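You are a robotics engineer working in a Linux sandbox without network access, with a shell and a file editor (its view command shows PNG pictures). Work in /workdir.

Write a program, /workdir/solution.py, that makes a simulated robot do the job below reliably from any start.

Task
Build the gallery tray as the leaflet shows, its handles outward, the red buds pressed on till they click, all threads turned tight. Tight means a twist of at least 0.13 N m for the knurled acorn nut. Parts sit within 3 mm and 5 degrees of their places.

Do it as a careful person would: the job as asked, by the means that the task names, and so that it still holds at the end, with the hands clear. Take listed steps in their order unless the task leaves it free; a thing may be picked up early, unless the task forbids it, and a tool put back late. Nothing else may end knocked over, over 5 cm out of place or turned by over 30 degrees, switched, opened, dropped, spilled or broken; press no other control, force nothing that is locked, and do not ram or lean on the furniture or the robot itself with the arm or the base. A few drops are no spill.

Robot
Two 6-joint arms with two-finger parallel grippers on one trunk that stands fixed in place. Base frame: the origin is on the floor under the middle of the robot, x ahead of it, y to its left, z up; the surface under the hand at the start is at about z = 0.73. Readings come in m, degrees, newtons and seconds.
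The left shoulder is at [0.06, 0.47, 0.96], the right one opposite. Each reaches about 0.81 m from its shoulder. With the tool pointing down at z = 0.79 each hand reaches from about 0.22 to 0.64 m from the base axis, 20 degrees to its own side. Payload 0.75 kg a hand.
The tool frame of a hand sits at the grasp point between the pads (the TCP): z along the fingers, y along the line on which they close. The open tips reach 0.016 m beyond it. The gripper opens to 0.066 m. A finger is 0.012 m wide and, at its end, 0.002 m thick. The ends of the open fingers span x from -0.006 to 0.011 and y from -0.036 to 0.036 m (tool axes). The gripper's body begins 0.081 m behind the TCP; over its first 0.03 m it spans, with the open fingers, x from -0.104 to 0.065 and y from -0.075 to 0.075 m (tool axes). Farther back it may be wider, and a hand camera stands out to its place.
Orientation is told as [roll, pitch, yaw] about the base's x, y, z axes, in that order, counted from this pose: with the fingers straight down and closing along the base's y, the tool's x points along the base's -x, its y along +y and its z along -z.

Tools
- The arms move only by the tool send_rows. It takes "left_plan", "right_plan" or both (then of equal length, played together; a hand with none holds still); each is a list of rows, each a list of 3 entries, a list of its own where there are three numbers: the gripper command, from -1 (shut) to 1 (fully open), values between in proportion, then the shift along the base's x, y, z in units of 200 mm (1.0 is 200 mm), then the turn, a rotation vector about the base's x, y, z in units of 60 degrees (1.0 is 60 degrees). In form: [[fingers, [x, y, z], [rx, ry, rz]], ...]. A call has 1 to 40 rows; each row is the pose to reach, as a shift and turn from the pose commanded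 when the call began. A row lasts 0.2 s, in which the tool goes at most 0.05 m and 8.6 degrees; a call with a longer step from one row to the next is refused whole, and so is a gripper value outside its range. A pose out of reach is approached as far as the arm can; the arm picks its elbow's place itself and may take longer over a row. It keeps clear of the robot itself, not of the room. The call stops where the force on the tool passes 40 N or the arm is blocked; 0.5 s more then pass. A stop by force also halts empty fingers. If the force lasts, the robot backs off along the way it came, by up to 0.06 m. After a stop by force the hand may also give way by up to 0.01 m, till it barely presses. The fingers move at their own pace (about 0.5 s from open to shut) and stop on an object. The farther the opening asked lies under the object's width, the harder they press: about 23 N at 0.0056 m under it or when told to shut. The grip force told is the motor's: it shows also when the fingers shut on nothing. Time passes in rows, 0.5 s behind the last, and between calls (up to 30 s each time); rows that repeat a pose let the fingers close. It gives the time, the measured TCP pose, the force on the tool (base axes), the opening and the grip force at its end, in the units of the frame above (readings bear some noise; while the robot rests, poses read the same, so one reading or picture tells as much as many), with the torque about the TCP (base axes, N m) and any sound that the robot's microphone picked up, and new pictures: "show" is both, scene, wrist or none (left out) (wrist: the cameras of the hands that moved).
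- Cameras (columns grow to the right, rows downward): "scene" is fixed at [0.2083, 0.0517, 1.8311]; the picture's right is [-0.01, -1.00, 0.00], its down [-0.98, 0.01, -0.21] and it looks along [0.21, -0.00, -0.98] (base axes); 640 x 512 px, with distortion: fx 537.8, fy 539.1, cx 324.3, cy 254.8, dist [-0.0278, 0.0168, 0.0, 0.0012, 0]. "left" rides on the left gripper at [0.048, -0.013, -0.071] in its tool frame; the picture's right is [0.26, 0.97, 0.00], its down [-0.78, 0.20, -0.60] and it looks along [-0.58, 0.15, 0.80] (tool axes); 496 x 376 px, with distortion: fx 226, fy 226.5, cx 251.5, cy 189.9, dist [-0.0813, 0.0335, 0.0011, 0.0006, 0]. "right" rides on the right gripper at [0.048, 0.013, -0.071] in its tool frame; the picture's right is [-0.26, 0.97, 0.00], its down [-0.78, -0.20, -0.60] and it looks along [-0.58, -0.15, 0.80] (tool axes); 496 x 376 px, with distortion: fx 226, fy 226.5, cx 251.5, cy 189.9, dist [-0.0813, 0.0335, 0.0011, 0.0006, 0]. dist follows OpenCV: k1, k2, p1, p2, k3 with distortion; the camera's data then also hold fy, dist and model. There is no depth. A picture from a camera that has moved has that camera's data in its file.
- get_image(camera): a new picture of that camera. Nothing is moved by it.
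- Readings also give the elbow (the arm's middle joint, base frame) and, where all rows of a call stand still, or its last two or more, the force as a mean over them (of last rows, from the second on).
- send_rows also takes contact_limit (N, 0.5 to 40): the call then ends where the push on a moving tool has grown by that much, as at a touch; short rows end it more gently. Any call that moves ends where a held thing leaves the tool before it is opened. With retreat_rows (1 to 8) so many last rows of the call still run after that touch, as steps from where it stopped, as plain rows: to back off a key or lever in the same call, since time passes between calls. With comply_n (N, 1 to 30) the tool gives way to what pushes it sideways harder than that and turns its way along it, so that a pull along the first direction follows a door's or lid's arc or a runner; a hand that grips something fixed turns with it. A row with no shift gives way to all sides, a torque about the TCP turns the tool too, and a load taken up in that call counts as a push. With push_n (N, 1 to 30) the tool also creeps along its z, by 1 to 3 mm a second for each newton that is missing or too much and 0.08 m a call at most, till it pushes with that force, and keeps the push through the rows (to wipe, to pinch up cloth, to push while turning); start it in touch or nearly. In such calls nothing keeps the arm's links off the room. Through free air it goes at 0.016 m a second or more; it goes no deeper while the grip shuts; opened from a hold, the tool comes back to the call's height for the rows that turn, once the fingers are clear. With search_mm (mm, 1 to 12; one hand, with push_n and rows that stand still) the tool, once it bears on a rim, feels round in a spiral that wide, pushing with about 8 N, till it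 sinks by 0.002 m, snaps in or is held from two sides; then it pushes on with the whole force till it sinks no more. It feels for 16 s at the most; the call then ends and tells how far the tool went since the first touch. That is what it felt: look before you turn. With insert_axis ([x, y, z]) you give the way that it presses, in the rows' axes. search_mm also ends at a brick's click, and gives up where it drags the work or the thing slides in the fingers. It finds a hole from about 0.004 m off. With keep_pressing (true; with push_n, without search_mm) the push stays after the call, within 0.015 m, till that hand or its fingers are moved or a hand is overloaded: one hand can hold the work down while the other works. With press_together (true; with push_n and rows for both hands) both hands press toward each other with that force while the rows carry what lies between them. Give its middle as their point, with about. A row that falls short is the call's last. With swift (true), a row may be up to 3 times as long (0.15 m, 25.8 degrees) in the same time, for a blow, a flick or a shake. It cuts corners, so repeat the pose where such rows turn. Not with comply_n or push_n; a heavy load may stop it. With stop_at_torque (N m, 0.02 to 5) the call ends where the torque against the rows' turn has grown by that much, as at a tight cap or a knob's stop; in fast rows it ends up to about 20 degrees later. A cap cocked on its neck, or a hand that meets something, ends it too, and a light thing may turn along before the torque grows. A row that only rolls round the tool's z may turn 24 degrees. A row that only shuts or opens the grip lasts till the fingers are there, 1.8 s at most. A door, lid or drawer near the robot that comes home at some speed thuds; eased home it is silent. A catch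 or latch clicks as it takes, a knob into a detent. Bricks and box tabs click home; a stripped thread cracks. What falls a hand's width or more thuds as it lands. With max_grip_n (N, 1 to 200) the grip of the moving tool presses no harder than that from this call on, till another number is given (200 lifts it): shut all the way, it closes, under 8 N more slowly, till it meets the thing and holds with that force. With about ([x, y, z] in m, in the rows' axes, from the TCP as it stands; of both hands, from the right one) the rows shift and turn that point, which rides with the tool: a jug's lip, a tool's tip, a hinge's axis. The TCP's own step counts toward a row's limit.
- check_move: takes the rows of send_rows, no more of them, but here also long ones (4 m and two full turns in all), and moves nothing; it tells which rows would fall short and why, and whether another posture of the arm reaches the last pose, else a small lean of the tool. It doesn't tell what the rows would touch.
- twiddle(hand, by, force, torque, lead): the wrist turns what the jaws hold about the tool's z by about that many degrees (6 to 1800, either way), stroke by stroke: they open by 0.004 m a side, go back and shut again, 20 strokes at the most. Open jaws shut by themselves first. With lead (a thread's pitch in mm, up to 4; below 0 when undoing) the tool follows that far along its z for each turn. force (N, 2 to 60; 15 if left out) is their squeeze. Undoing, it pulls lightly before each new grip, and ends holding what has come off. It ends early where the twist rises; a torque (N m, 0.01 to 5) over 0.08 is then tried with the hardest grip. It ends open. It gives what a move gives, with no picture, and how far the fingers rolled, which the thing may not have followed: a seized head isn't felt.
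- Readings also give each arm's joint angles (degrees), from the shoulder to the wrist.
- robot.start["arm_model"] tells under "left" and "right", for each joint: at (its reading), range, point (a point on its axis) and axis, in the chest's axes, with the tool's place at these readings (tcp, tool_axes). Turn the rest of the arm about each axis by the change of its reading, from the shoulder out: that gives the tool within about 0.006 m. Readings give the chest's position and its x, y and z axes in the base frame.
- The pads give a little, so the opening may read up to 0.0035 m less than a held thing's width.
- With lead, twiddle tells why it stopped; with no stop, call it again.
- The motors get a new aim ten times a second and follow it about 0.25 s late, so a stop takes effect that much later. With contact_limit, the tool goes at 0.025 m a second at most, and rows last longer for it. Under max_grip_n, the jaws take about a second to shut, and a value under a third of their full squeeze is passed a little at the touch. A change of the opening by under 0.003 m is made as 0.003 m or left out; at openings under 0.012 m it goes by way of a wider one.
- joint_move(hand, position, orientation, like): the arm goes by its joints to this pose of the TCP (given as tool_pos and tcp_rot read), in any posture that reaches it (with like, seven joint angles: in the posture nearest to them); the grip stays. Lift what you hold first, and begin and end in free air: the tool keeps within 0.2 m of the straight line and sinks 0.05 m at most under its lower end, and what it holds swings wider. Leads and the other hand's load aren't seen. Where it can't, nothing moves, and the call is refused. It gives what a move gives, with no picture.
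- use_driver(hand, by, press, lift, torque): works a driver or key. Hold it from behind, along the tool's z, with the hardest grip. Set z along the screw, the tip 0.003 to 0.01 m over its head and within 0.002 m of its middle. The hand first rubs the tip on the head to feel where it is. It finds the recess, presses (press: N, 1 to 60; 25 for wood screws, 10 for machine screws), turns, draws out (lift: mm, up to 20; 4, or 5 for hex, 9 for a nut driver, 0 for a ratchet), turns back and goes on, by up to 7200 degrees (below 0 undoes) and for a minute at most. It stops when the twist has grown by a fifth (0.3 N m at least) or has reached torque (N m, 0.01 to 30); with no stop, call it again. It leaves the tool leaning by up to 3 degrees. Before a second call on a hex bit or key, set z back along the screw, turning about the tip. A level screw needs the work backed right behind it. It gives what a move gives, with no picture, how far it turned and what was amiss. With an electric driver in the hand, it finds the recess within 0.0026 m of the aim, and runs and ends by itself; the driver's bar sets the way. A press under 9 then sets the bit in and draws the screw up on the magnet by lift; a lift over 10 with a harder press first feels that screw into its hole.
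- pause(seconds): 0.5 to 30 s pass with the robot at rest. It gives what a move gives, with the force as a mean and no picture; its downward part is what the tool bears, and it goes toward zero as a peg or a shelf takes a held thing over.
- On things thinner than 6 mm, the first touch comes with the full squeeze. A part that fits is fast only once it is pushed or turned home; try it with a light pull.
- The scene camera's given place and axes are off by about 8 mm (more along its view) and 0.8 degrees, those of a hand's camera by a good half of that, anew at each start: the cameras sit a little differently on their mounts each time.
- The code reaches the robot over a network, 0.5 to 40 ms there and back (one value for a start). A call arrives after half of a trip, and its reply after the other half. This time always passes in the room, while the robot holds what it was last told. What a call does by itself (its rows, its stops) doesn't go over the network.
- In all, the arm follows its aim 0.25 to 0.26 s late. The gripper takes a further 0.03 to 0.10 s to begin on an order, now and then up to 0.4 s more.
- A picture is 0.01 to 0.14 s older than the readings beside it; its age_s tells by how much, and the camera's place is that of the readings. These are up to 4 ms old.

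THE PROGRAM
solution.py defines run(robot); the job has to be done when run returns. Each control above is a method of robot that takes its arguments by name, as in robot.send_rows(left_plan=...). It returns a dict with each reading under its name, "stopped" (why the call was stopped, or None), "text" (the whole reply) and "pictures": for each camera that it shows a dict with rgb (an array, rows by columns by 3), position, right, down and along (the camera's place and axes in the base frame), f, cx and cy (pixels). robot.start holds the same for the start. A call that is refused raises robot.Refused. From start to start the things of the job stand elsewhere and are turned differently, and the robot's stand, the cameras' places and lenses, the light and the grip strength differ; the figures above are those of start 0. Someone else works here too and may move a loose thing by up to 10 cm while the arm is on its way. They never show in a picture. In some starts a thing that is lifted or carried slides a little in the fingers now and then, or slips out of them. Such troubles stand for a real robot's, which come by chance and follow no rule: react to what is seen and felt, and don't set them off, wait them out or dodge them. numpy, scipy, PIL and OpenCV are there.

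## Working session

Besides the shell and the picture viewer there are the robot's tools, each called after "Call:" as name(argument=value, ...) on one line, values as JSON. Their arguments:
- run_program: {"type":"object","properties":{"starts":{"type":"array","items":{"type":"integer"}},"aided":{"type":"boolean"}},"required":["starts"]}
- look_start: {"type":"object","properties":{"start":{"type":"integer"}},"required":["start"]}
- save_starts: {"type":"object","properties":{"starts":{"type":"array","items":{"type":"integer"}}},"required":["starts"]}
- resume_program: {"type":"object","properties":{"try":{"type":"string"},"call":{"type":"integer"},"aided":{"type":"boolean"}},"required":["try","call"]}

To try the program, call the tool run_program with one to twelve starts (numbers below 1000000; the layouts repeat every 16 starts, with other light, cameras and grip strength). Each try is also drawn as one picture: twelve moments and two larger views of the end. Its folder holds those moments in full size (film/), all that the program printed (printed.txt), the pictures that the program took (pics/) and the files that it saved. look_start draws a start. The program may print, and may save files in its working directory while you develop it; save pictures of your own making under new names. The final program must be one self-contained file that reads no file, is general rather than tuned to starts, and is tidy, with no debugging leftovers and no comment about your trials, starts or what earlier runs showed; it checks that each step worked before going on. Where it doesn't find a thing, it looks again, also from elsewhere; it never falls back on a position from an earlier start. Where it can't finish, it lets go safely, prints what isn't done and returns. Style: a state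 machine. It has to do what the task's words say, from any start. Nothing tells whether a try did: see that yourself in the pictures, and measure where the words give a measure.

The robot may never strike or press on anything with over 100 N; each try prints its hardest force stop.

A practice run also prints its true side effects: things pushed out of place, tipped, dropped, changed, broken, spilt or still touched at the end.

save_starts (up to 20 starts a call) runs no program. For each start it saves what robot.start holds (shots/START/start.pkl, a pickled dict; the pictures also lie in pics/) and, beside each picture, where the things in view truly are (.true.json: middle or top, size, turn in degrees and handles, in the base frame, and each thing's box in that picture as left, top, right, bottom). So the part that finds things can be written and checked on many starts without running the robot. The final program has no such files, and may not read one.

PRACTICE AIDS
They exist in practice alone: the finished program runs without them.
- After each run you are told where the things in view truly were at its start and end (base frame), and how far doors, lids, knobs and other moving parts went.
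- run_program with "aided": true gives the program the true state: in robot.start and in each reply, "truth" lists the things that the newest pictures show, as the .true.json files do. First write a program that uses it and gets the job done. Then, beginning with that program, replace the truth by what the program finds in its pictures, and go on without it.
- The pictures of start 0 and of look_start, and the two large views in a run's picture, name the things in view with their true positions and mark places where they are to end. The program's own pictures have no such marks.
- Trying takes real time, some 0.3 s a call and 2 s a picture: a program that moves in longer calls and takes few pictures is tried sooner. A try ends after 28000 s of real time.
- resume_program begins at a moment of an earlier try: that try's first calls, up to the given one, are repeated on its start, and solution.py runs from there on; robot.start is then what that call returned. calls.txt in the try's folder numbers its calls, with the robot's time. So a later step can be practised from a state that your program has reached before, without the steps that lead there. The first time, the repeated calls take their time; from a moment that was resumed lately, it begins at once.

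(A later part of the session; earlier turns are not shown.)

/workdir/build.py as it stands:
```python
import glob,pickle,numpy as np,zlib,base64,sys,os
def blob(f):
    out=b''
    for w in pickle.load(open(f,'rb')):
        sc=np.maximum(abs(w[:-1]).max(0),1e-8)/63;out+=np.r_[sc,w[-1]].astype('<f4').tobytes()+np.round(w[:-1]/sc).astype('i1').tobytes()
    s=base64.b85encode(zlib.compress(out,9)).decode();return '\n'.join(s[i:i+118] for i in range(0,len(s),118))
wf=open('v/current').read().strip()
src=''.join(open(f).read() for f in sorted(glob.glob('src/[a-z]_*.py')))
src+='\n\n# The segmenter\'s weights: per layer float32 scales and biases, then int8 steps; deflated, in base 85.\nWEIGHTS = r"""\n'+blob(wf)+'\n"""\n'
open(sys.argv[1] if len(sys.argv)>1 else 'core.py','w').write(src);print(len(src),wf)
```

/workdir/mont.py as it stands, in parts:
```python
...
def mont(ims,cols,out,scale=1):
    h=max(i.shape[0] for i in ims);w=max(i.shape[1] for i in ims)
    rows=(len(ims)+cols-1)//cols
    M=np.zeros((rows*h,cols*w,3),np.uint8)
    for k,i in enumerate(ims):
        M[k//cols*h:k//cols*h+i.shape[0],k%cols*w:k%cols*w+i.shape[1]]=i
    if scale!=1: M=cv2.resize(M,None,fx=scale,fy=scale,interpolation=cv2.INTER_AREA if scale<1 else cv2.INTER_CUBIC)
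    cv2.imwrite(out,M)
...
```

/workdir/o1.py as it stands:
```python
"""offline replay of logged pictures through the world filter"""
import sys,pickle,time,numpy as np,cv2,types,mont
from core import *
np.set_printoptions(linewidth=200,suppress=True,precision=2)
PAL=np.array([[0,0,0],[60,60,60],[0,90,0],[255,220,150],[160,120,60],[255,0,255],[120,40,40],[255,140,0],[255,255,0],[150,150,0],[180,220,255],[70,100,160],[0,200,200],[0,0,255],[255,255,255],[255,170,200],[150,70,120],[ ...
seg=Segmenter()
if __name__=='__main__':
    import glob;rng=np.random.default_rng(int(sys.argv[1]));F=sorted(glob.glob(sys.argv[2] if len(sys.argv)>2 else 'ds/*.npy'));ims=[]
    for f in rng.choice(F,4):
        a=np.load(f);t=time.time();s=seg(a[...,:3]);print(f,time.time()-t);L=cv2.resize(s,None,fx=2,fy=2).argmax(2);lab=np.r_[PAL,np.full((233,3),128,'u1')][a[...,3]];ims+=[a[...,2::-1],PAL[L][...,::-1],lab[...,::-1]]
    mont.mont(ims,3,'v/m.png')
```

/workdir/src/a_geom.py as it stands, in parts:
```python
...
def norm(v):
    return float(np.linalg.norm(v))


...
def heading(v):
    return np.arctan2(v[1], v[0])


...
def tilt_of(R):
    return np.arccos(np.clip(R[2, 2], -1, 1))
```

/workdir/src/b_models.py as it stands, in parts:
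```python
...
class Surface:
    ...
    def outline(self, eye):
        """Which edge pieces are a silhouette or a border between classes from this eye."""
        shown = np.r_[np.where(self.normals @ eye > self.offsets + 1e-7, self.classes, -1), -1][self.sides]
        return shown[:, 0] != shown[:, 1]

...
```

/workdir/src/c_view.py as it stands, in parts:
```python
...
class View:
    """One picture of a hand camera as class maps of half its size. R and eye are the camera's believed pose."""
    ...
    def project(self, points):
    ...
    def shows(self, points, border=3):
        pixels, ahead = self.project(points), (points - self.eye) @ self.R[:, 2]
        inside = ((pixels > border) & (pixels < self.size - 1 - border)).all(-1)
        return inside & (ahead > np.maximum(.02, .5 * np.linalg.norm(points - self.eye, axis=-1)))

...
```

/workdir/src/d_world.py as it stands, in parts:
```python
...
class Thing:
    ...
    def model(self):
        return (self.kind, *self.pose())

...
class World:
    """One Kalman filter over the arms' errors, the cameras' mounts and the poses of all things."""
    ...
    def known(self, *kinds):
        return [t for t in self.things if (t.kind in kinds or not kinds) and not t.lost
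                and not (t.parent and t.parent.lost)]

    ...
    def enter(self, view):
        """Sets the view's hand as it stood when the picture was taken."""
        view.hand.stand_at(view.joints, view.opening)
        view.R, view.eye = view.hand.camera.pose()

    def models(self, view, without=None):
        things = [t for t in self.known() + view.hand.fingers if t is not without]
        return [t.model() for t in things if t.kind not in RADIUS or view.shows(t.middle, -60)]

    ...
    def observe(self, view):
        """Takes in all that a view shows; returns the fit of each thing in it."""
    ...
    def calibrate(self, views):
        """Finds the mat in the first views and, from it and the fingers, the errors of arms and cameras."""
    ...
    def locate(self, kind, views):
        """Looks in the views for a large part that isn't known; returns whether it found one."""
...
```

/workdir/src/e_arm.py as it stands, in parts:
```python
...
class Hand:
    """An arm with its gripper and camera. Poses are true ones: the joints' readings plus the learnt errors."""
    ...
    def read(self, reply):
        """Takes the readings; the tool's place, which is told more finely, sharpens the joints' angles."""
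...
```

View /workdir/v/m.png

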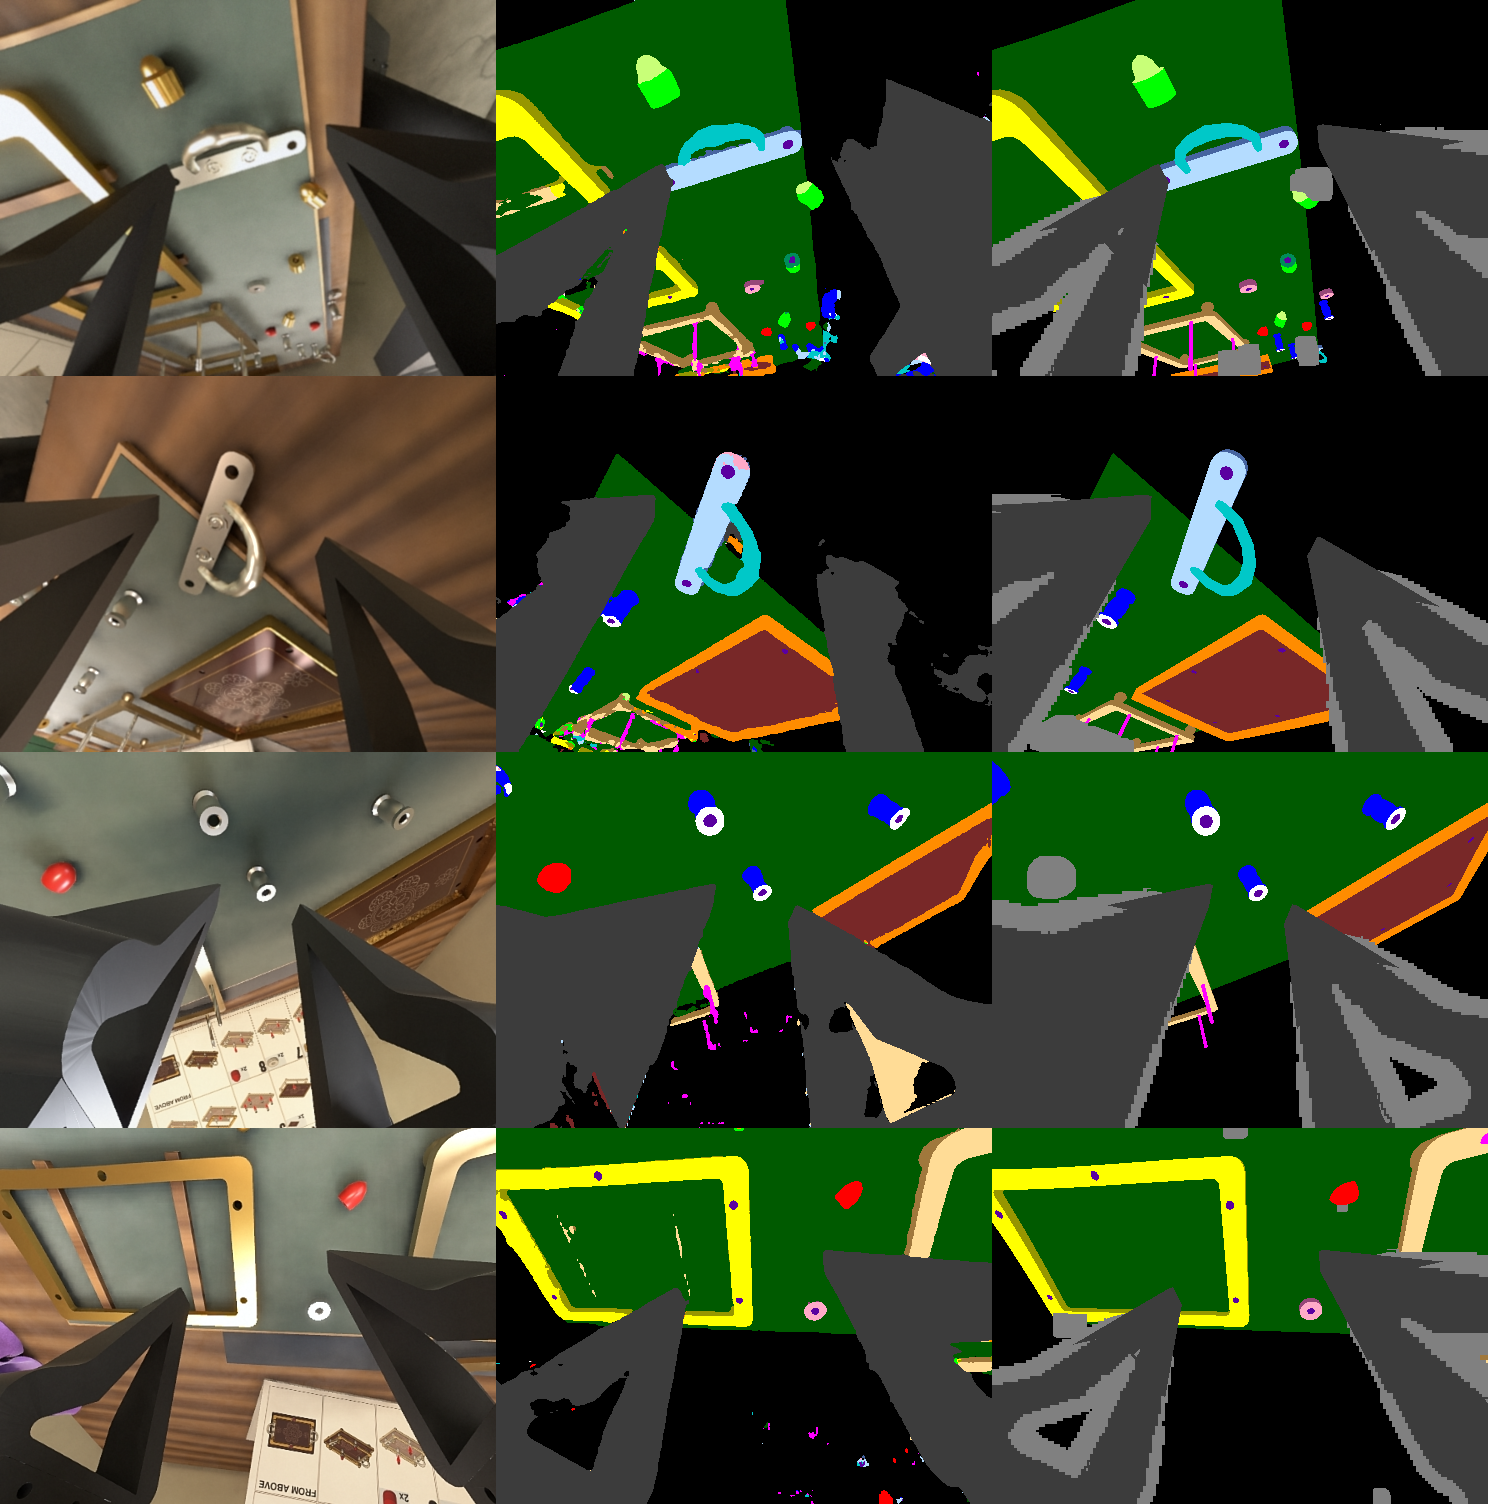

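```bash
cd /workdir && cat base0.py g0.py mont.py && cat l4.py && python - <<'E'
import pickle
L=pickle.load(open('runs/005_start20/log.pkl','rb'))
print(type(L),len(L))
for e in L[:8]:
    print(type(e), e.keys() if isinstance(e,dict) else [type(x) for x in e])
E
```

```text
import numpy as np, pickle, time, os
from scipy.spatial.transform import Rotation as Rot
R0=np.diag([-1.,1,-1])
def rpy2R(r): return Rot.from_euler('xyz',r,degrees=True).as_matrix()@R0
def R2rpy(R): return Rot.from_matrix(R@R0.T).as_euler('xyz',degrees=True)
class Bot:
    def __init__(s,robot):
        s.r=robot; s.last=robot.start; s.g={'left':1.,'right':1.}; s.log=[]
    def pose(s,h): return np.array(s.last[h+'_tool_pos']),rpy2R(s.last[h+'_tcp_rot'])
    def rows(s,h,rows,**k):
        t=time.time()
        s.last=s.r.send_rows(**{h+'_plan':rows},**k)
        s.log.append(('rows',h,rows,k,{a:b for a,b in s.last.items() if a!='pictures'}))
        if s.last['stopped']: print('STOP',s.last['stopped'])
        return s.last
    def rel(s,h,d,w=(0,0,0),g=None,step=0.04,hold=0,**k):
        if g is not None: s.g[h]=g
        d=np.array(d,float);w=np.array(w,float)
        n=int(max(1,np.ceil(np.linalg.norm(d)/step),np.ceil(np.degrees(np.linalg.norm(w))/8)))
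        rows=[[s.g[h],list(d*i/n/0.2),list(np.degrees(w)*i/n/60)] for i in range(1,n+1)]
        rows+= [rows[-1]]*hold
        return s.rows(h,rows,**k)
    def goto(s,h,p,rpy,it=2,**k):
        R=rpy2R(rpy) if np.ndim(rpy)==1 else rpy
        for i in range(it):
            p0,Ra=s.pose(h)
            s.rel(h,np.array(p)-p0,Rot.from_matrix(R@Ra.T).as_rotvec(),**k)
            p0,Ra=s.pose(h)
            print(h,'goto',i,np.round((p0-p)*1000,1),np.round(np.degrees(Rot.from_matrix(Ra@R.T).as_rotvec()),1),s.last[h+'_force'],s.last['t'])
    def pic(s,c,tag=''):
        r=s.r.get_image(camera=c)
        s.log.append(('pic',c,tag,r,{a:b for a,b in s.last.items() if a!='pictures'}))
        return r
    def save(s,n='log.pkl'): pickle.dump(s.log,open(n,'wb'))
import numpy as np, cv2, pickle
from scipy.spatial.transform import Rotation as Rot
from base0 import rpy2R
def rv(w): return cv2.Rodrigues(np.asarray(w,float))[0]
def Rz(d): return rv([0,0,np.radians(d)])
class Cam:
    def __init__(s,p):
        R=np.c_[p['right'],p['down'],p['along']];u,_,v=np.linalg.svd(R);s.R=u@v;s.c=np.array(p['position'],float)
        s.f=np.array([p['f'],p['fy']]);s.pp=np.array([p['cx'],p['cy']]);s.d=np.array(p['dist']);s.rgb=p['rgb']
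        s.R0=s.R.copy();s.c0=s.c.copy()
    def pc(s,Q):
        z=np.maximum(Q[...,2],1e-3);x=Q[...,0]/z;y=Q[...,1]/z;r2=np.minimum(x*x+y*y,4);k1,k2,p1,p2,k3=s.d
        g=1+r2*(k1+r2*k2)
        return np.stack([x*g+2*p1*x*y+p2*(r2+2*x*x),y*g+p1*(r2+2*y*y)+2*p2*x*y],-1)*s.f+s.pp
    def proj(s,P): return s.pc((P-s.c)@s.R)
    def rays(s,uv):
        K=np.array([[s.f[0],0,s.pp[0]],[0,s.f[1],s.pp[1]],[0,0,1]])
        n=cv2.undistortPointsIter(np.asarray(uv,float).reshape(-1,1,2),K,s.d,None,None,(3,20,1e-8)).reshape(-1,2)
        return np.c_[n,np.ones(len(n))]@s.R.T
    def hit(s,uv,z):
        d=s.rays(uv);return s.c+d*((z-s.c[2])/d[:,2])[:,None]
def pics(run):
    out=[]
    for e in pickle.load(open(f'runs/{run}/log.pkl','rb')):
        if e[0]=='pic':
            c=Cam(e[3]['pictures'][e[1]]);c.name=e[1];c.truth=e[3].get('truth');c.st=e[4];c.tag=e[2];out.append(c)
    return out
def ortho(c,z,x0,x1,y0,y1,res):
    X,Y=np.meshgrid(np.arange(x1,x0,-res),np.arange(y1,y0,-res),indexing='ij')
    uv=c.proj(np.stack([X,Y,X*0+z],-1)).astype('f4')
    return cv2.remap(c.rgb,uv[...,0],uv[...,1],cv2.INTER_CUBIC)
import sys,cv2,numpy as np
def mont(ims,cols,out,scale=1):
    h=max(i.shape[0] for i in ims);w=max(i.shape[1] for i in ims)
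    rows=(len(ims)+cols-1)//cols
    M=np.zeros((rows*h,cols*w,3),np.uint8)
    for k,i in enumerate(ims):
        M[k//cols*h:k//cols*h+i.shape[0],k%cols*w:k%cols*w+i.shape[1]]=i
    if scale!=1: M=cv2.resize(M,None,fx=scale,fy=scale,interpolation=cv2.INTER_AREA if scale<1 else cv2.INTER_CUBIC)
    cv2.imwrite(out,M)
if __name__=='__main__':
    out=sys.argv[1];cols=int(sys.argv[2]);sc=float(sys.argv[3])
    mont([cv2.imread(f) for f in sys.argv[4:]],cols,out,sc)
from l1 import *
from scipy.optimize import minimize
def red(c):
    g=c.rgb.astype('f4')+8;return (g[...,0]>1.55*g[...,1])&(g[...,0]>60)&(abs(g[...,1]-g[...,2])<.16*g[...,1]+3)
def fixbud(P,o):
    ce=o.p+o.R[:,2]*.01;V=[c for c in best_views(P,ce,o.views,12) if c.q[0]>.55][:8];D=[]
    for c in V:
        u=c.proj(ce);r=226/((ce-c.c)@c.R[:,2])*.022;v,w=np.mgrid[-1:1:30j,-1:1:30j];uv=np.stack([u[0]+w*r,u[1]+v*r],-1).astype('f4')
        m=cv2.remap(cv2.morphologyEx(red(c).astype('u1'),cv2.MORPH_CLOSE,np.ones((5,5))).astype('f4'),uv,None,cv2.INTER_LINEAR).ravel()
        if m.mean()>.04: D.append((c.c,unit(c.rays(uv.reshape(-1,2))),m))
    if not D: return 0
    def pose(x,t): R=turn(level(x[2])*t);return R,np.r_[ce[:2]+x[:2]*.01,ce[2]+x[3]*.01]-R[:,2]*.01
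    def cost(x,t):
        T=[('bud',*pose(x,t))];s=0
        for e,r,m in D: a=cast(M,T,e,r)[2]>=0;s+=(a*m).sum()/np.maximum(a,m).sum()
        return -s/len(D)+x[3]**2*.5
    x0=minimize(lambda x:cost(np.r_[x,0,0],.8),[0,0],method='Nelder-Mead',options=dict(initial_simplex=[[0,0],[.3,0],[0,.3]],maxfev=25)).x
    C=sorted([(cost(np.r_[x0,a,0],t),a,t) for a,t in [(a*DEG,90*DEG) for a in range(0,360,20)]+[(0,0)]])[:3];best=(0,)
    for _,a,t in C:
        x=np.r_[x0,a,0];r=minimize(lambda x:cost(x[:4],x[4]),np.r_[x,t],method='Nelder-Mead',options=dict(initial_simplex=np.r_[x,t]+np.r_[np.zeros((1,5)),np.diag([.1,.1,.2,.05,.1])],maxfev=90))
        if r.fun<best[0]: best=(r.fun,r.x)
    o.R,o.p=pose(best[1][:4],best[1][4]);o.R0,o.p0=o.R.copy(),o.p.copy();print('   bud',round(best[0],2),round(best[1][4]/DEG),round(ce[2]+best[1][3]*.01,4),len(D));return -best[0]
def finish(M,c,T,nb,bad=()):
    """label with ignore regions; T includes fingers at the end; nb = number of non-finger things"""
    r=allrays(c)@c.R.T;d,L,W=[a.reshape(376,496) for a in cast(M,T,c.c,r)];L=L.astype('u1');tip=(L==FINGER)&(((c.c+r.reshape(376,496,3)*d[...,None]-T[-1][2])@T[-1][1][:,2])>-.012)
    near=cv2.dilate(tip.astype('u1'),np.ones((13,13)))>0;rear=cv2.dilate(((L==FINGER)&~tip).astype('u1'),np.ones((9,9)))>0
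    held=(d<.125)&(L!=FINGER)&(W>=0)
    for i in bad:
        m=(W==i).astype('u1')
        if T[i][0] in('mat','plate','frame','rail'): m=cv2.morphologyEx(m,cv2.MORPH_GRADIENT,np.ones((3,3)))
        L[(cv2.dilate(m,np.ones((15,15)))>0)&(L!=FINGER)]=255
    L[(c.fm==1)&(~near|rear)&(L!=FINGER)]=255;L[(c.fm==2)&(~near|rear)&~held]=FINGER;L[(c.fm==2)&(~near|rear)&held]=255
    L[(L==FINGER)&(c.rgb.max(2)>120)&(cv2.erode((L==FINGER).astype('u1'),np.ones((5,5)))>0)&(c.rgb.max(2).astype(int)-c.rgb.min(2)>40)]=255
    return L,W
def tight(M,c,T,idx,sp=.0006,sr=.004):
    prep(c);T=list(T);q={}
    for Lw in(2.5,1.5):
        for i,Pl,n,k,K in samples(M,c,T,idx,c.fm):
            kind,R,p=T[i]
            if len(Pl)<4: continue
            Pw=Pl@R.T+p;off,w=match(c,Pw,n,Lw);q[i]=(((w>0)&(abs(off)<.9)).mean(),len(w));w=w/(1+(off/(.35*Lw))**2);g=grad(c,Pw,n);J=np.c_[g,np.cross(Pw-p,g)]
            x=np.linalg.solve(J.T@(J*w[:,None])*.5+np.diag(np.r_[[1/sp]*3,[1/(sr if kind in('mat','frame','plate','rail') else .03)]*3]**2),J.T@(w*off)*.5);T[i]=(kind,turn(x[3:])@R,p+x[:3])
    drop(c);return T,q
def store(name,c,L):
    os.makedirs('ds',exist_ok=True);np.save(f'ds/{name}.npy',np.dstack([c.rgb,L]))
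if __name__=='__main__':
  for f in sys.argv[1:]:
    P,Is=pickle.load(open(f,'rb'));run=f[3:-4]
    for o in Is:
        o.bad=False
        if o.kind=='bud': o.bad=fixbud(P,o)<.72;o.sr=.02
    ba(P,Is,(2,1.5));save(run,P,Is);n=0
    for c in P:
        if c.q[0]<.45 or c.q[1]<50: continue
        Ob,T=scene(c,Is);T,q=tight(M,c,T,range(len(Ob)))
        bad=[i for i,o in enumerate(Ob) if o.bad or q.get(i,(1,0))[0]<{'mat':.3,'plate':.3,'frame':.4,'baluster':.42}.get(o.kind,.5)]
        L,W=finish(M,c,T,len(Ob),bad);r=cv2.erode((red(c)&(c.rgb[...,0]>2*c.rgb[...,1].astype(int))&((L==MAT)|(L==OTHER))).astype('u1'),np.ones((3,3)));L[(cv2.dilate(r,np.ones((9,9)))>0)&(L!=FINGER)&(L!=BUD_SIDE)]=255
        store(f'{run}_{c.i}',c,L);n+=1
    print(run,n,flush=True)
<class 'list'> 259
<class 'tuple'> [<class 'str'>, <class 'str'>, <class 'list'>, <class 'dict'>, <class 'dict'>]
<class 'tuple'> [<class 'str'>, <class 'str'>, <class 'str'>, <class 'dict'>, <class 'dict'>]
<class 'tuple'> [<class 'str'>, <class 'str'>, <class 'list'>, <class 'dict'>, <class 'dict'>]
<class 'tuple'> [<class 'str'>, <class 'str'>, <class 'str'>, <class 'dict'>, <class 'dict'>]
<class 'tuple'> [<class 'str'>, <class 'str'>, <class 'list'>, <class 'dict'>, <class 'dict'>]
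<class 'tuple'> [<class 'str'>, <class 'str'>, <class 'str'>, <class 'dict'>, <class 'dict'>]
<class 'tuple'> [<class 'str'>, <class 'str'>, <class 'list'>, <class 'dict'>, <class 'dict'>]
<class 'tuple'> [<class 'str'>, <class 'str'>, <class 'str'>, <class 'dict'>, <class 'dict'>]
```

```bash
cd /workdir && cat train.py && cat xp.py && cat lay.py
```

```text
import os;os.environ['OMP_NUM_THREADS']=os.environ['OPENBLAS_NUM_THREADS']='1'
import numpy as np,cv2,glob,pickle,sys,time,scipy.sparse as sp,multiprocessing as mp
from numpy.lib.stride_tricks import as_strided
cv2.setNumThreads(0);NC=23;S=160;CH=(24,40,56,72);DN=(1,1,1,3);UPN=(1,2,2)
def cols(x,k,st):
    pad=(k-st)//2
    if pad: x=np.pad(x,((pad,pad),(pad,pad),(0,0)))
    h,w,c=x.shape;h=(h-k)//st+1;w=(w-k)//st+1;s=x.strides
    return as_strided(x,(h,w,k,k*c),(s[0]*st,s[1]*st,s[0],s[2])).reshape(h*w,-1),h,w
def shapes():
    L=[(4,3,CH[0])]
    for l,c in enumerate(CH): L+=[(2,CH[l-1],c)]*(l>0)+[(3,c,c)]*DN[l]
    for l in(2,1,0): L+=[(1,CH[l+1],CH[l])]+[(3,CH[l],CH[l])]*UPN[l]
    return L+[(1,CH[0],32),(1,32,NC)]
SH=shapes()
def net(Wt,img,loss=None):
    it=iter(range(len(SH)));G=[None]*len(SH);tape=[]
    def conv(x,relu=True):
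        i=next(it);k,ci,co=SH[i];W=Wt[i];st=2 if k%2==0 else 1;C,h,w=cols(np.maximum(x,0) if relu else x,k,st);y=C@W[:-1];y+=W[-1]
        def back(d):
            d2=d.reshape(-1,co);G[i]=np.vstack([C.T@d2,np.ones(len(d2),'f4')@d2])
            if not relu: return
            if k==3: e=(cols(d,3,1)[0]@W[:-1].reshape(9,ci,co)[::-1].transpose(0,2,1).reshape(-1,ci)).reshape(x.shape)
            else: e=(d2@W[:-1].T).reshape(h,w,k,k*ci).transpose(0,2,1,3).reshape(x.shape)
            e*=x>0;return e
        if loss: tape.append(back)
        return y.reshape(h,w,co)
    x=conv(img,False);sk=[]
    for l in range(4):
        if l: x=conv(x)
        for _ in range(DN[l]): x=x+conv(x)
        sk.append(x)
    for l in(2,1,0):
        x=conv(x).repeat(2,0).repeat(2,1)+sk[l]
        for _ in range(UPN[l]): x=x+conv(x)
    y=conv(conv(x))
    if not loss: return y
    val,d=loss(y);d=tape.pop()(d);d=tape.pop()(d);ds=[]
    for l in(0,1,2):
        for _ in range(UPN[l]): d=d+tape.pop()(d)
        ds.append(d);d=tape.pop()(d[::2,::2]+d[1::2,::2]+d[::2,1::2]+d[1::2,1::2])
    for l in(3,2,1,0):
        if l<3: d=d+ds[l]
        for _ in range(DN[l]): d=d+tape.pop()(d)
        d=tape.pop()(d)
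    return val,G
def infer(Wt,rgb): return net(Wt,np.pad(rgb,((0,8),(0,0),(0,0)),'edge').astype('f4')/64-1.7)[:188]
GROUPS=[(13,14),(15,16),(17,18,19),(20,21),(10,11,12)]
def index(files):
    C=[[] for g in GROUPS]
    for f in files:
        a=np.load(f);L=a[...,3]
        for g,out in zip(GROUPS,C):
            m=np.isin(L,g);m|=(L==22)&(cv2.dilate(m.astype('u1'),np.ones((15,15)))>0);n,cc,st,_=cv2.connectedComponentsWithStats(m.astype('u1'))
            for i in range(1,n):
                x,y,w,h,ar=st[i]
                if ar<330 or x<3 or y<3 or x+w>493 or y+h>373: continue
                mm=(cc[y-3:y+h+3,x-3:x+w+3]==i).astype('u1');p=a[y-3:y+h+3,x-3:x+w+3]
                if np.isin(p[...,3][cv2.dilate(mm,np.ones((5,5)))>mm],(0,2)).mean()>.97: out.append((p.copy(),mm))
    return C
def crop(rng,files,cut):
    a=np.load(files[rng.integers(len(files))]);L=a[...,3].copy();im=a[...,:3].copy();u=rng.random()
    pick=(L>12)&(L<22) if u<.45 else (L==5) if u<.55 else (L>2)&(L<255)&(L!=6) if u<.85 else L<255
    k=np.flatnonzero(pick[::2,::2]);k=k[rng.integers(len(k))] if len(k) else rng.integers(188*248);c=np.array([k%248,k//248])*2.+rng.uniform(-50,50,2)
    z=np.exp(rng.uniform(-.3,.5)) if rng.random()<.6 else 1.;c=np.clip(c,60/z,[496-60/z,376-60/z])
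    if rng.random()<PASTE:
        for _ in range(rng.integers(1,5)):
            C=cut[rng.choice(5,p=[.3,.2,.22,.18,.1])];p,m=C[rng.integers(len(C))];s=np.exp(rng.uniform(-.2,.45));A=cv2.getRotationMatrix2D((m.shape[1]/2,m.shape[0]/2),rng.uniform(0,360),s);r=int(max(m.shape)*s*.72)+1
            at=(c+rng.uniform(-65,65,2)/z).astype(int);x0,y0=np.clip(at-r,0,[495,375]);x1,y1=np.clip(at+r,[x0+1,y0+1],[496,376]);A[:,2]+=at-[x0,y0]-np.array(m.shape[::-1])/2;sz=(x1-x0,y1-y0)
            al=cv2.warpAffine(m.astype('f4'),A,sz);sl=np.s_[y0:y1,x0:x1]
            if rng.random()<.6: al*=(L[sl]!=1)&(L[sl]!=255)
            near=cv2.distanceTransformWithLabels(1-m,2,3,labelType=cv2.DIST_LABEL_PIXEL)[1];pl=p[...,3][m>0][near-1];L[sl]=np.where(al>.5,cv2.warpAffine(pl,A,sz,flags=0,borderMode=1),L[sl])
            al=cv2.GaussianBlur(al,(0,0),rng.uniform(.4,.8))[...,None];im[sl]=im[sl]*(1-al)+np.minimum(cv2.warpAffine(p[...,:3].copy(),A,sz,flags=2,borderMode=1)*rng.uniform(.7,1.15),255)*al
    A=cv2.getRotationMatrix2D(tuple(c),rng.uniform(0,360) if rng.random()<.5 else rng.normal()*8,z);A[:,2]+=S/2-.5-c
    if rng.random()<.5: A[0]*=-1;A[0,2]+=S-1
    x=cv2.warpAffine(im,A,(S,S),flags=cv2.INTER_CUBIC,borderMode=cv2.BORDER_REPLICATE).astype('f4')/255
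    if rng.random()<.3: x=cv2.GaussianBlur(x,(0,0),rng.uniform(.4,1.))
    g=x@np.full((3,1),1/3,'f4');x=g+(x-g)*np.float32(np.exp(rng.normal()*.13));x=cv2.pow(np.maximum(x,0),float(np.exp(rng.normal()*.12)))*np.exp(rng.normal()*.18+rng.normal(size=3)*.05).astype('f4')
    x+=rng.standard_normal((S,S,3),'f4')*np.float32(rng.random()**2*.025);x=np.clip(x,0,1)*np.float32(255/64)-np.float32(1.7)
    r=int(S*.72/z);x0,y0=np.maximum(c.astype(int)-r,0);Ls=L[y0:int(c[1])+r,x0:int(c[0])+r];K=np.ones((7,7),'u1');Lp=np.where((Ls==255),0,Ls).astype('u1');hi=cv2.dilate(Lp,K)
    w=(1+(hi!=cv2.erode(Lp,K))*(3+4*(hi>2))+3*((hi>9)|(hi==5)))*(Ls!=255);k=np.flatnonzero(rng.random(w.shape,'f4')<w*(.035*z*z))
    uv=np.c_[k%w.shape[1]+x0,k//w.shape[1]+y0]@A[:,:2].T+A[:,2];q=(uv-.5)/2;ok=((q>=0)&(q<S/2-1)).all(1);q=q[ok];t=Ls.ravel()[k[ok]];i=q.astype(int);f=(q-i).astype('f4');n=len(t);b=i[:,1]*(S//2)+i[:,0]
    B=sp.csr_matrix((np.c_[(1-f[:,0])*(1-f[:,1]),f[:,0]*(1-f[:,1]),(1-f[:,0])*f[:,1],f[:,0]*f[:,1]].ravel(),np.c_[b,b+1,b+S//2,b+S//2+1].ravel(),np.arange(n+1)*4),(n,(S//2)**2))
    def loss(y):
        l=B@y.reshape(-1,NC);l-=l.max(1,keepdims=True);p=np.exp(np.maximum(l,-30));p/=p.sum(1,keepdims=True);pt=p[np.arange(n),t].copy();p[np.arange(n),t]-=1
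        p*=(pt/(pt+ROB))[:,None]/2500;return np.array([-np.log(pt+1e-3).sum(),n,(pt>.5).sum()]),np.ascontiguousarray(B.T@p).reshape(y.shape)
    return x,loss
def ns(G):
    X=G/(np.linalg.norm(G)+1e-9);T=X.shape[0]>X.shape[1];X=X.T if T else X
    for _ in range(5): A=X@X.T;X=3.4445*X+(-4.775*A+2.0315*A@A)@X
    return X.T if T else X
def grads(rng,W,files,cut,n):
    tot=0;Gs=None
    for _ in range(n):
        x,loss=crop(rng,files,cut);v,G=net(W,x,loss);tot=tot+v;Gs=G if Gs is None else [a+b for a,b in zip(Gs,G)]
    return tot,Gs
def worker(conn,files,cut,n):
    global ROB
    rng=np.random.default_rng()
    while True: W,ROB=conn.recv();conn.send(grads(rng,W,files,cut,n))
if __name__=='__main__':
    out,mins,lr,procs,PASTE=sys.argv[1],float(sys.argv[2]),float(sys.argv[3]),int(sys.argv[4]),float(sys.argv[5]);rng=np.random.default_rng();files=sorted(glob.glob('ds/*.npy'));cut=index(files[::1+len(files)//1500]);print(len(files),[len(c) for c in cut],flush=True)
    W=pickle.load(open(sys.argv[6],'rb')) if len(sys.argv)>6 else [np.vstack([rng.normal(size=(k*k*a,b))*(.7 if k==3 else 1.2)/np.sqrt(k*k*a),np.zeros(b)]).astype('f4') for k,a,b in SH];N=12//procs;conn=None;warm=len(sys.argv)>6
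    if procs>1: conn,c2=mp.Pipe();mp.Process(target=worker,args=(c2,files,cut,N),daemon=True).start()
    m=[0*w for w in W];v=[0*w+1e-12 for w in W];t0=time.time();step=0;acc=0;last=0
    while (f:=(time.time()-t0)/60/mins)<1:
        step+=1;ROB=np.float32(.004 if f>.15 or warm else 1e-20)
        if conn: conn.send((W,ROB))
        tot,G=grads(rng,W,files,cut,N)
        if conn: t2,G2=conn.recv();tot=tot+t2;G=[a+b for a,b in zip(G,G2)]
        acc=acc+tot;e=lr*min(step/50,1,(1-f)/.7+.01);gn=np.sqrt(sum((g*g).sum() for g in G));avg=gn if step==1 else .98*avg+.02*min(gn,2*avg);sc=min(1,1.5*avg/gn)
        for i,(w,g) in enumerate(zip(W,G)):
            g=g*np.float32(sc);m[i]=.9*m[i]+.1*g;v[i]=.99*v[i]+.01*g*g;u=m[i]/(np.sqrt(v[i]/(1-.99**step))+1e-9)*.4
            if i<len(W)-1: u[:-1]=ns(.9*m[i][:-1]+.1*g[:-1])
            w*=np.float32(1-e*.01);w-=np.float32(e)*u
        if f>last+.05: last=f;print(step,round(f,2),(acc[[0,2]]/acc[1]).round(4),flush=True);acc=0;pickle.dump(W,open(out,'wb'))
    pickle.dump(W,open(out,'wb'));print('done',step)
import pickle,os,time
from arm import *
np.set_printoptions(linewidth=250,suppress=True,precision=2)
def setup(robot):
    b=Bot(robot);n=int(os.getcwd().split('start')[-1].split('_')[0]);O=pickle.load(open('/workdir/v/off.pkl','rb'))
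    for h,a in b.arms.items():
        a.off=O[n,h][0];a.grip=-1. if robot.start[h+'_finger_force']>3 else a.opening/.033-1
    return b,b.arms['left'],b.arms['right']
def T(yaw,tilt=0,side=0): return Rz(yaw*DEG)@Ry(-tilt*DEG)@rv([side*DEG,0,0])@DOWN
def truth(b,name,near=None,cam='scene'):
    r=b.pic(cam);L=[t for t in r['truth'] if name in t['name']]
    if near is not None: L.sort(key=lambda t:np.linalg.norm(np.array(t['centre'])[:2]-np.array(near)[:2]))
    t=L[0] if L else None
    if t: print('   truth',name,t['centre'],t['yaw'],t['tilt'])
    return t
def st(a,tag=''): r=a.bot.last;print(tag,'t',r['t'],(a.p*1e3).round(1),'F',r[a.h+'_force'],'T',r[a.h+'_wrist_torque'],'open',r[a.h+'_opening'],r[a.h+'_finger_force'])
def said(b): print('   text:',[l for l in b.last['text'].split('\n') if not l.startswith(('left_','right_','chest','t:','left joints','right joints'))])
def hit(a,pic,uv,z):
    import g0
    n=int(os.getcwd().split('start')[-1].split('_')[0]);he=pickle.load(open('/workdir/v/off.pkl','rb'))[n,a.h][1]
    c=g0.Cam(pic['pictures'][a.h]);c.R=a.R@he[0];c.c=a.p+a.R@he[1];return c.hit(np.array(uv,float),z)
UP=np.array([0,0,1.])
def unit(v): return v/np.linalg.norm(v)
def stand(a,base,ax,dest,zc=.010,width=.032,alphas=(48,40,32,-38,-30)):
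    b=a.bot;c=np.cross(UP,ax);best=None
    for al in alphas:
        z=-(np.cos(al*DEG)*UP+np.sin(abs(al)*DEG)*ax);y=c if (np.cross(c,z)[2]<0)==(al>0) else -c;R=np.c_[np.cross(y,z),y,z];g=np.array([.0045,0,.011])
        p=base+ax*zc-R@g;m=a.margin(a.solve(R,p));fin=min(90-abs(al),36 if al>0 else 48);R2=rv(-c*(abs(al)+fin)*DEG)@R
        for yaw in range(-180,180,15):
            R3=Rz(yaw*DEG)@R2;p3=np.array(dest)+[0,0,zc+.002]-R3@g;m3=min(a.margin(a.solve(R3,p3)),m,.15)-.01*abs(a.solve(R3,p3)-a.solve(R,p)).max()-.001*(90-abs(al)-fin)
            if best is None or m3>best[0]: best=(m3,R,p,R3,p3,al,yaw)
    m,R,p,R3,p3,al,yaw=best;print('stand',m,al,yaw,a.solve(R,p)/DEG,a.solve(R3,p3)/DEG)
    a.grip=width/.033-1;a.line(R,p-R[:,2]*.03+[0,0,.06]);a.line(R,p-R[:,2]*.022);a.settle(R,p-R[:,2]*.022);b.pic(a.h);a.line(R,p,.008);st(a,'at');print((a.p-p)*1e3);a.fingers();st(a,'shut');b.pic(a.h)
    a.line(R,p+[0,0,.07]);a.line(R3,p3+[0,0,.07]);b.pic(a.h);a.line(R3,p3+[0,0,.008]);a.settle(R3,p3+[0,0,.008]);a.line(R3,p3-[0,0,.002],.004);st(a,'set');print((a.p-p3)*1e3);b.pic(a.h)
    a.fingers(width);a.line(R3,p3-R3[:,2]*.03+[0,0,.01],.015);b.pic(a.h);a.line(R3,a.p+[0,0,.05])
def roll(a,deg,step=24.,**k):
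    R0,p0=a.cmd;n=int(np.ceil(abs(deg)/(step-.2)));ang=np.linspace(0,deg,n+1)[1:]
    r=a.bot.call('send_rows',**{a.h+'_plan':[[float(a.grip),[0,0,0],(R0[:,2]*t/60).tolist()] for t in ang]},**k);a.read()
    a.cmd=(R0@Rz(deg*DEG),p0)
    if r['stopped']: a.resync()
    return r
import pickle,numpy as np,cv2,glob
from g0 import *
ims=[]
for s in range(16):
    P=pickle.load(open(glob.glob(f'v/00*start{s+16}.pkl')[0],'rb'));T={}
    st=pickle.load(open(f'shots/{s}/start.pkl','rb'))
    L=list(st['truth']) if 'truth' in st else []
    for c in P: L+=c.truth
    K=[]
    for t in L:
        if not any(t['name']==k['name'] and np.linalg.norm(np.subtract(t['centre'],k['centre']))<(.012 if t['size'][0]<.05 else .05) for k in K): K.append(t)
    im=np.full((215,480,3),255,'u1');U=lambda p:(int((.66-p[1])*420),int((.73-p[0])*420))
    def rect(c,R,a,b,col,th=1): cv2.polylines(im,[np.array([U(np.array(c)+R@[x*a,y*b,0]) for x,y in((1,1),(1,-1),(-1,-1),(-1,1))])],True,col,th)
    m=P[0].mat;rect(m.p,m.R,.438,.164,(0,160,0))
    for y in(.47,-.47): cv2.circle(im,U([.06,y]),int(.585*420),(200,200,200))
    for t in K:
        n=t['name'];c=t['centre'];R=Rz(t['yaw'])
        if 'frame' in n: rect(c,R,.12,.08,(0,0,0),2)
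        elif 'plate' in n: rect(c,R,.1325,.0925,(0,0,160),2)
        elif 'rail' in n: rect(c,R,.124,.079,(0,160,200),2)
        elif 'handle' in n: rect(c,R,.025,.054,(120,120,120));cv2.circle(im,U(c+R@[.02,0,0]),2,(0,0,0),-1)
        else:
            col={'balu':(255,0,0),'rose':(200,0,200),'knur':(0,170,255),'enam':(0,0,255)}.get(n[:4])
            if col: cv2.circle(im,U(c),4,col,-1 if t['tilt']<5 else 1)
    cv2.putText(im,str(s),(5,20),0,.6,(0,0,0));ims.append(im)
from mont import mont
mont(ims,3,'v/a.png')
```

```bash
cd /workdir && python build.py && cat > o2.py <<'E'
import os;os.environ['OMP_NUM_THREADS']=os.environ['OPENBLAS_NUM_THREADS']='1'
from o1 import *
NAME={'frame':'frame','plate':'plate','rail':'rail','handle':'handle','baluster':'balu','nut':'knur','rosette':'rose','bud':'enam'}
def draw(world,view,rgb,fits={},z=1):
    im=cv2.resize(rgb[...,::-1],None,fx=z,fy=z,interpolation=cv2.INTER_CUBIC).copy();world.enter(view)
    for t in view.hand.fingers+[world.mat]+world.known():
        if t.kind in RADIUS and not view.shows(t.middle,-10): continue
        o=view.outline(t.model(),world.models(view,t),.6)
        if o is None: continue
        px=(view.project(o.points@t.R.T+t.p)+.5)*z-.5;f=fits.get(t);col=(0,255,0) if f is None or f.share>.7 else (0,255,255) if f.share>.5 else (0,0,255)
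        for u in np.round(px).astype(int): im[u[1]:u[1]+1+(z>2),u[0]:u[0]+1+(z>2)]=col
    return im
def compare(world,truth):
    out=[]
    for t in world.known():
        c=t.p+t.R@((CLOUDS[t.kind].min(0)+CLOUDS[t.kind].max(0))/2);L=[u for u in truth if NAME[t.kind] in u['name']]
        if L:
            u=min(L,key=lambda u:norm(u['centre']-c));d=(c-u['centre'])*1e3
            if norm(d)<30: out.append(f"{t.kind[:4]}{np.round(d,1)} t{tilt_of(t.R)/DEG:.0f}/{u['tilt']:.0f}");continue
        out.append(f'{t.kind[:4]}?{np.round(c*1e3)} t{tilt_of(t.R)/DEG:.0f}')
    return ' | '.join(out)
if __name__=='__main__':
    run=sys.argv[1];L=pickle.load(open(f'runs/{run}/log.pkl','rb'));P=[e for e in L if e[0]=='pic' and e[1]!='scene']
    st=None
    first={h:next(e for e in P if e[1]==h) for h in('left','right')}
    world=World();H={}
    for h in first:
        e=first[h];H[h]=Hand(types.SimpleNamespace(start=dict(e[4],pictures=e[3]['pictures'])),world,h)
    def mk(e): H[e[1]].read(e[4]);p=e[3]['pictures'][e[1]];return View(H[e[1]],p,seg(p['rgb']))
    hi=sorted(P,key=lambda e:-e[4][e[1]+'_tool_pos'][2]);S=[e for e in hi if e[1]=='left'][:6]+[e for e in hi if e[1]=='right'][:6]
    print([e[4][e[1]+'_tool_pos'][2] for e in S])
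    t=time.time();V=[mk(e) for e in S];print('views',time.time()-t);t=time.time();print(world.calibrate(V),time.time()-t)
    O=pickle.load(open('v/off.pkl','rb'));n=int(run.split('start')[1])
    def rep():
        for h in H: print(h,H[h].errors[:6]/DEG,H[h].errors[6:9]*1e3,np.sqrt(np.diag(world.covariance)[H[h].slots[:6]])/DEG,'| ref',O[n,h][0][:6]/DEG,O[n,h][0][6:]*1e3,(H[h].camera.own_p-O[n,h][1][1])*1e3)
    rep();print('mat',world.mat.p,heading(world.mat.R[:,0])/DEG)
    for k in('frame','plate','rail','handle','handle'): t=time.time();print(k,world.locate(k,V),round(time.time()-t,2),end='; ')
    truth=[u for e in S for u in e[3]['truth']];ims=[]
    for v,e in zip(V,S):
        t=time.time();F=world.observe(v);print(round(time.time()-t,2),end=' ');ims.append(draw(world,v,e[3]['pictures'][e[1]]['rgb'],F))
    print();rep();print(compare(world,truth));mont.mont(ims,4,'v/m.png')
E
python o2.py 005_start20
```

```text
356753 v/w1.pkl
[0.9751, 0.9726, 0.9673, 0.9668, 0.954, 0.9388, 0.9759, 0.9725, 0.9702, 0.9668, 0.9632, 0.9445]
views 0.8962039947509766
True 0.8489856719970703
left [-0.78 -0.46  0.05 -1.95 -4.16 -5.03] [ 1.82  8.52 -1.86] [0.41 0.33 0.47 0.38 0.7  0.39] | ref [ 1.32 -0.05 -0.02 -4.05 -1.71 -2.43] [-5.71 -2.53  0.04] [-0.72  0.27 -0.46]
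right [ 0.05  1.37 -1.79 -2.91 -2.55 -0.26] [-4.52 -8.36 14.72] [0.42 0.23 0.28 0.16 0.29 0.24] | ref [ 0.8   0.12 -0.   -1.96 -1.23  0.73] [-2.33  1.73  1.75] [-1.2   0.88 -1.47]
mat [0.49 0.08 0.74] 89.95524885395687
frame True 0.9; plate True 0.52; rail True 0.58; handle True 1.35; handle True 1.34; 0.3 0.06 0.27 0.24 0.1 0.09 0.1 0.04 0.04 0.08 0.1 0.11 
left [ 1.23 -0.32  0.09 -4.23 -2.18 -2.13] [ 9.75 -1.73 -0.58] [0.15 0.12 0.2  0.08 0.19 0.12] | ref [ 1.32 -0.05 -0.02 -4.05 -1.71 -2.43] [-5.71 -2.53  0.04] [-0.4   0.08 -0.26]
right [ 1.02  0.69 -0.36 -2.52 -2.19  0.34] [12.24 -1.27  7.33] [0.15 0.11 0.13 0.07 0.14 0.11] | ref [ 0.8   0.12 -0.   -1.96 -1.23  0.73] [-2.33  1.73  1.75] [-0.86  0.73 -1.19]
fram[18.7  0.2  2. ] t1/0 | plat[17.1  1.7  0.2] t0/0 | rail[19.2  0.2  2.3] t0/0 | hand[15.7 -0.8  0.2] t3/0 | hand[21.  -1.3  1.4] t2/0 | balu[17.  -1.7  0.5] t6/0 | balu[17.7 -0.3  0.6] t1/0 | balu[16.  -0.3  0.5] t2/0 | balu[17.3 -0.5  0.5] t1/0 | balu[17.5 -0.1  1.2] t1/0 | bud?[351. 168. 750.] t83 | bud?[389. 202. 747.] t108 | balu[18.  -0.8  1. ] t3/0 | nut[18.2 -0.7  1.7] t89/90 | rose[19.8 -2.4 -0.1] t39/43 | nut[19.  -1.1  1.5] t93/90 | nut?[ 358. -136.  753.] t71 | rose[18.9 -0.5  1.5] t5/0 | nut[20.9 -1.5 -1.1] t94/90
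```

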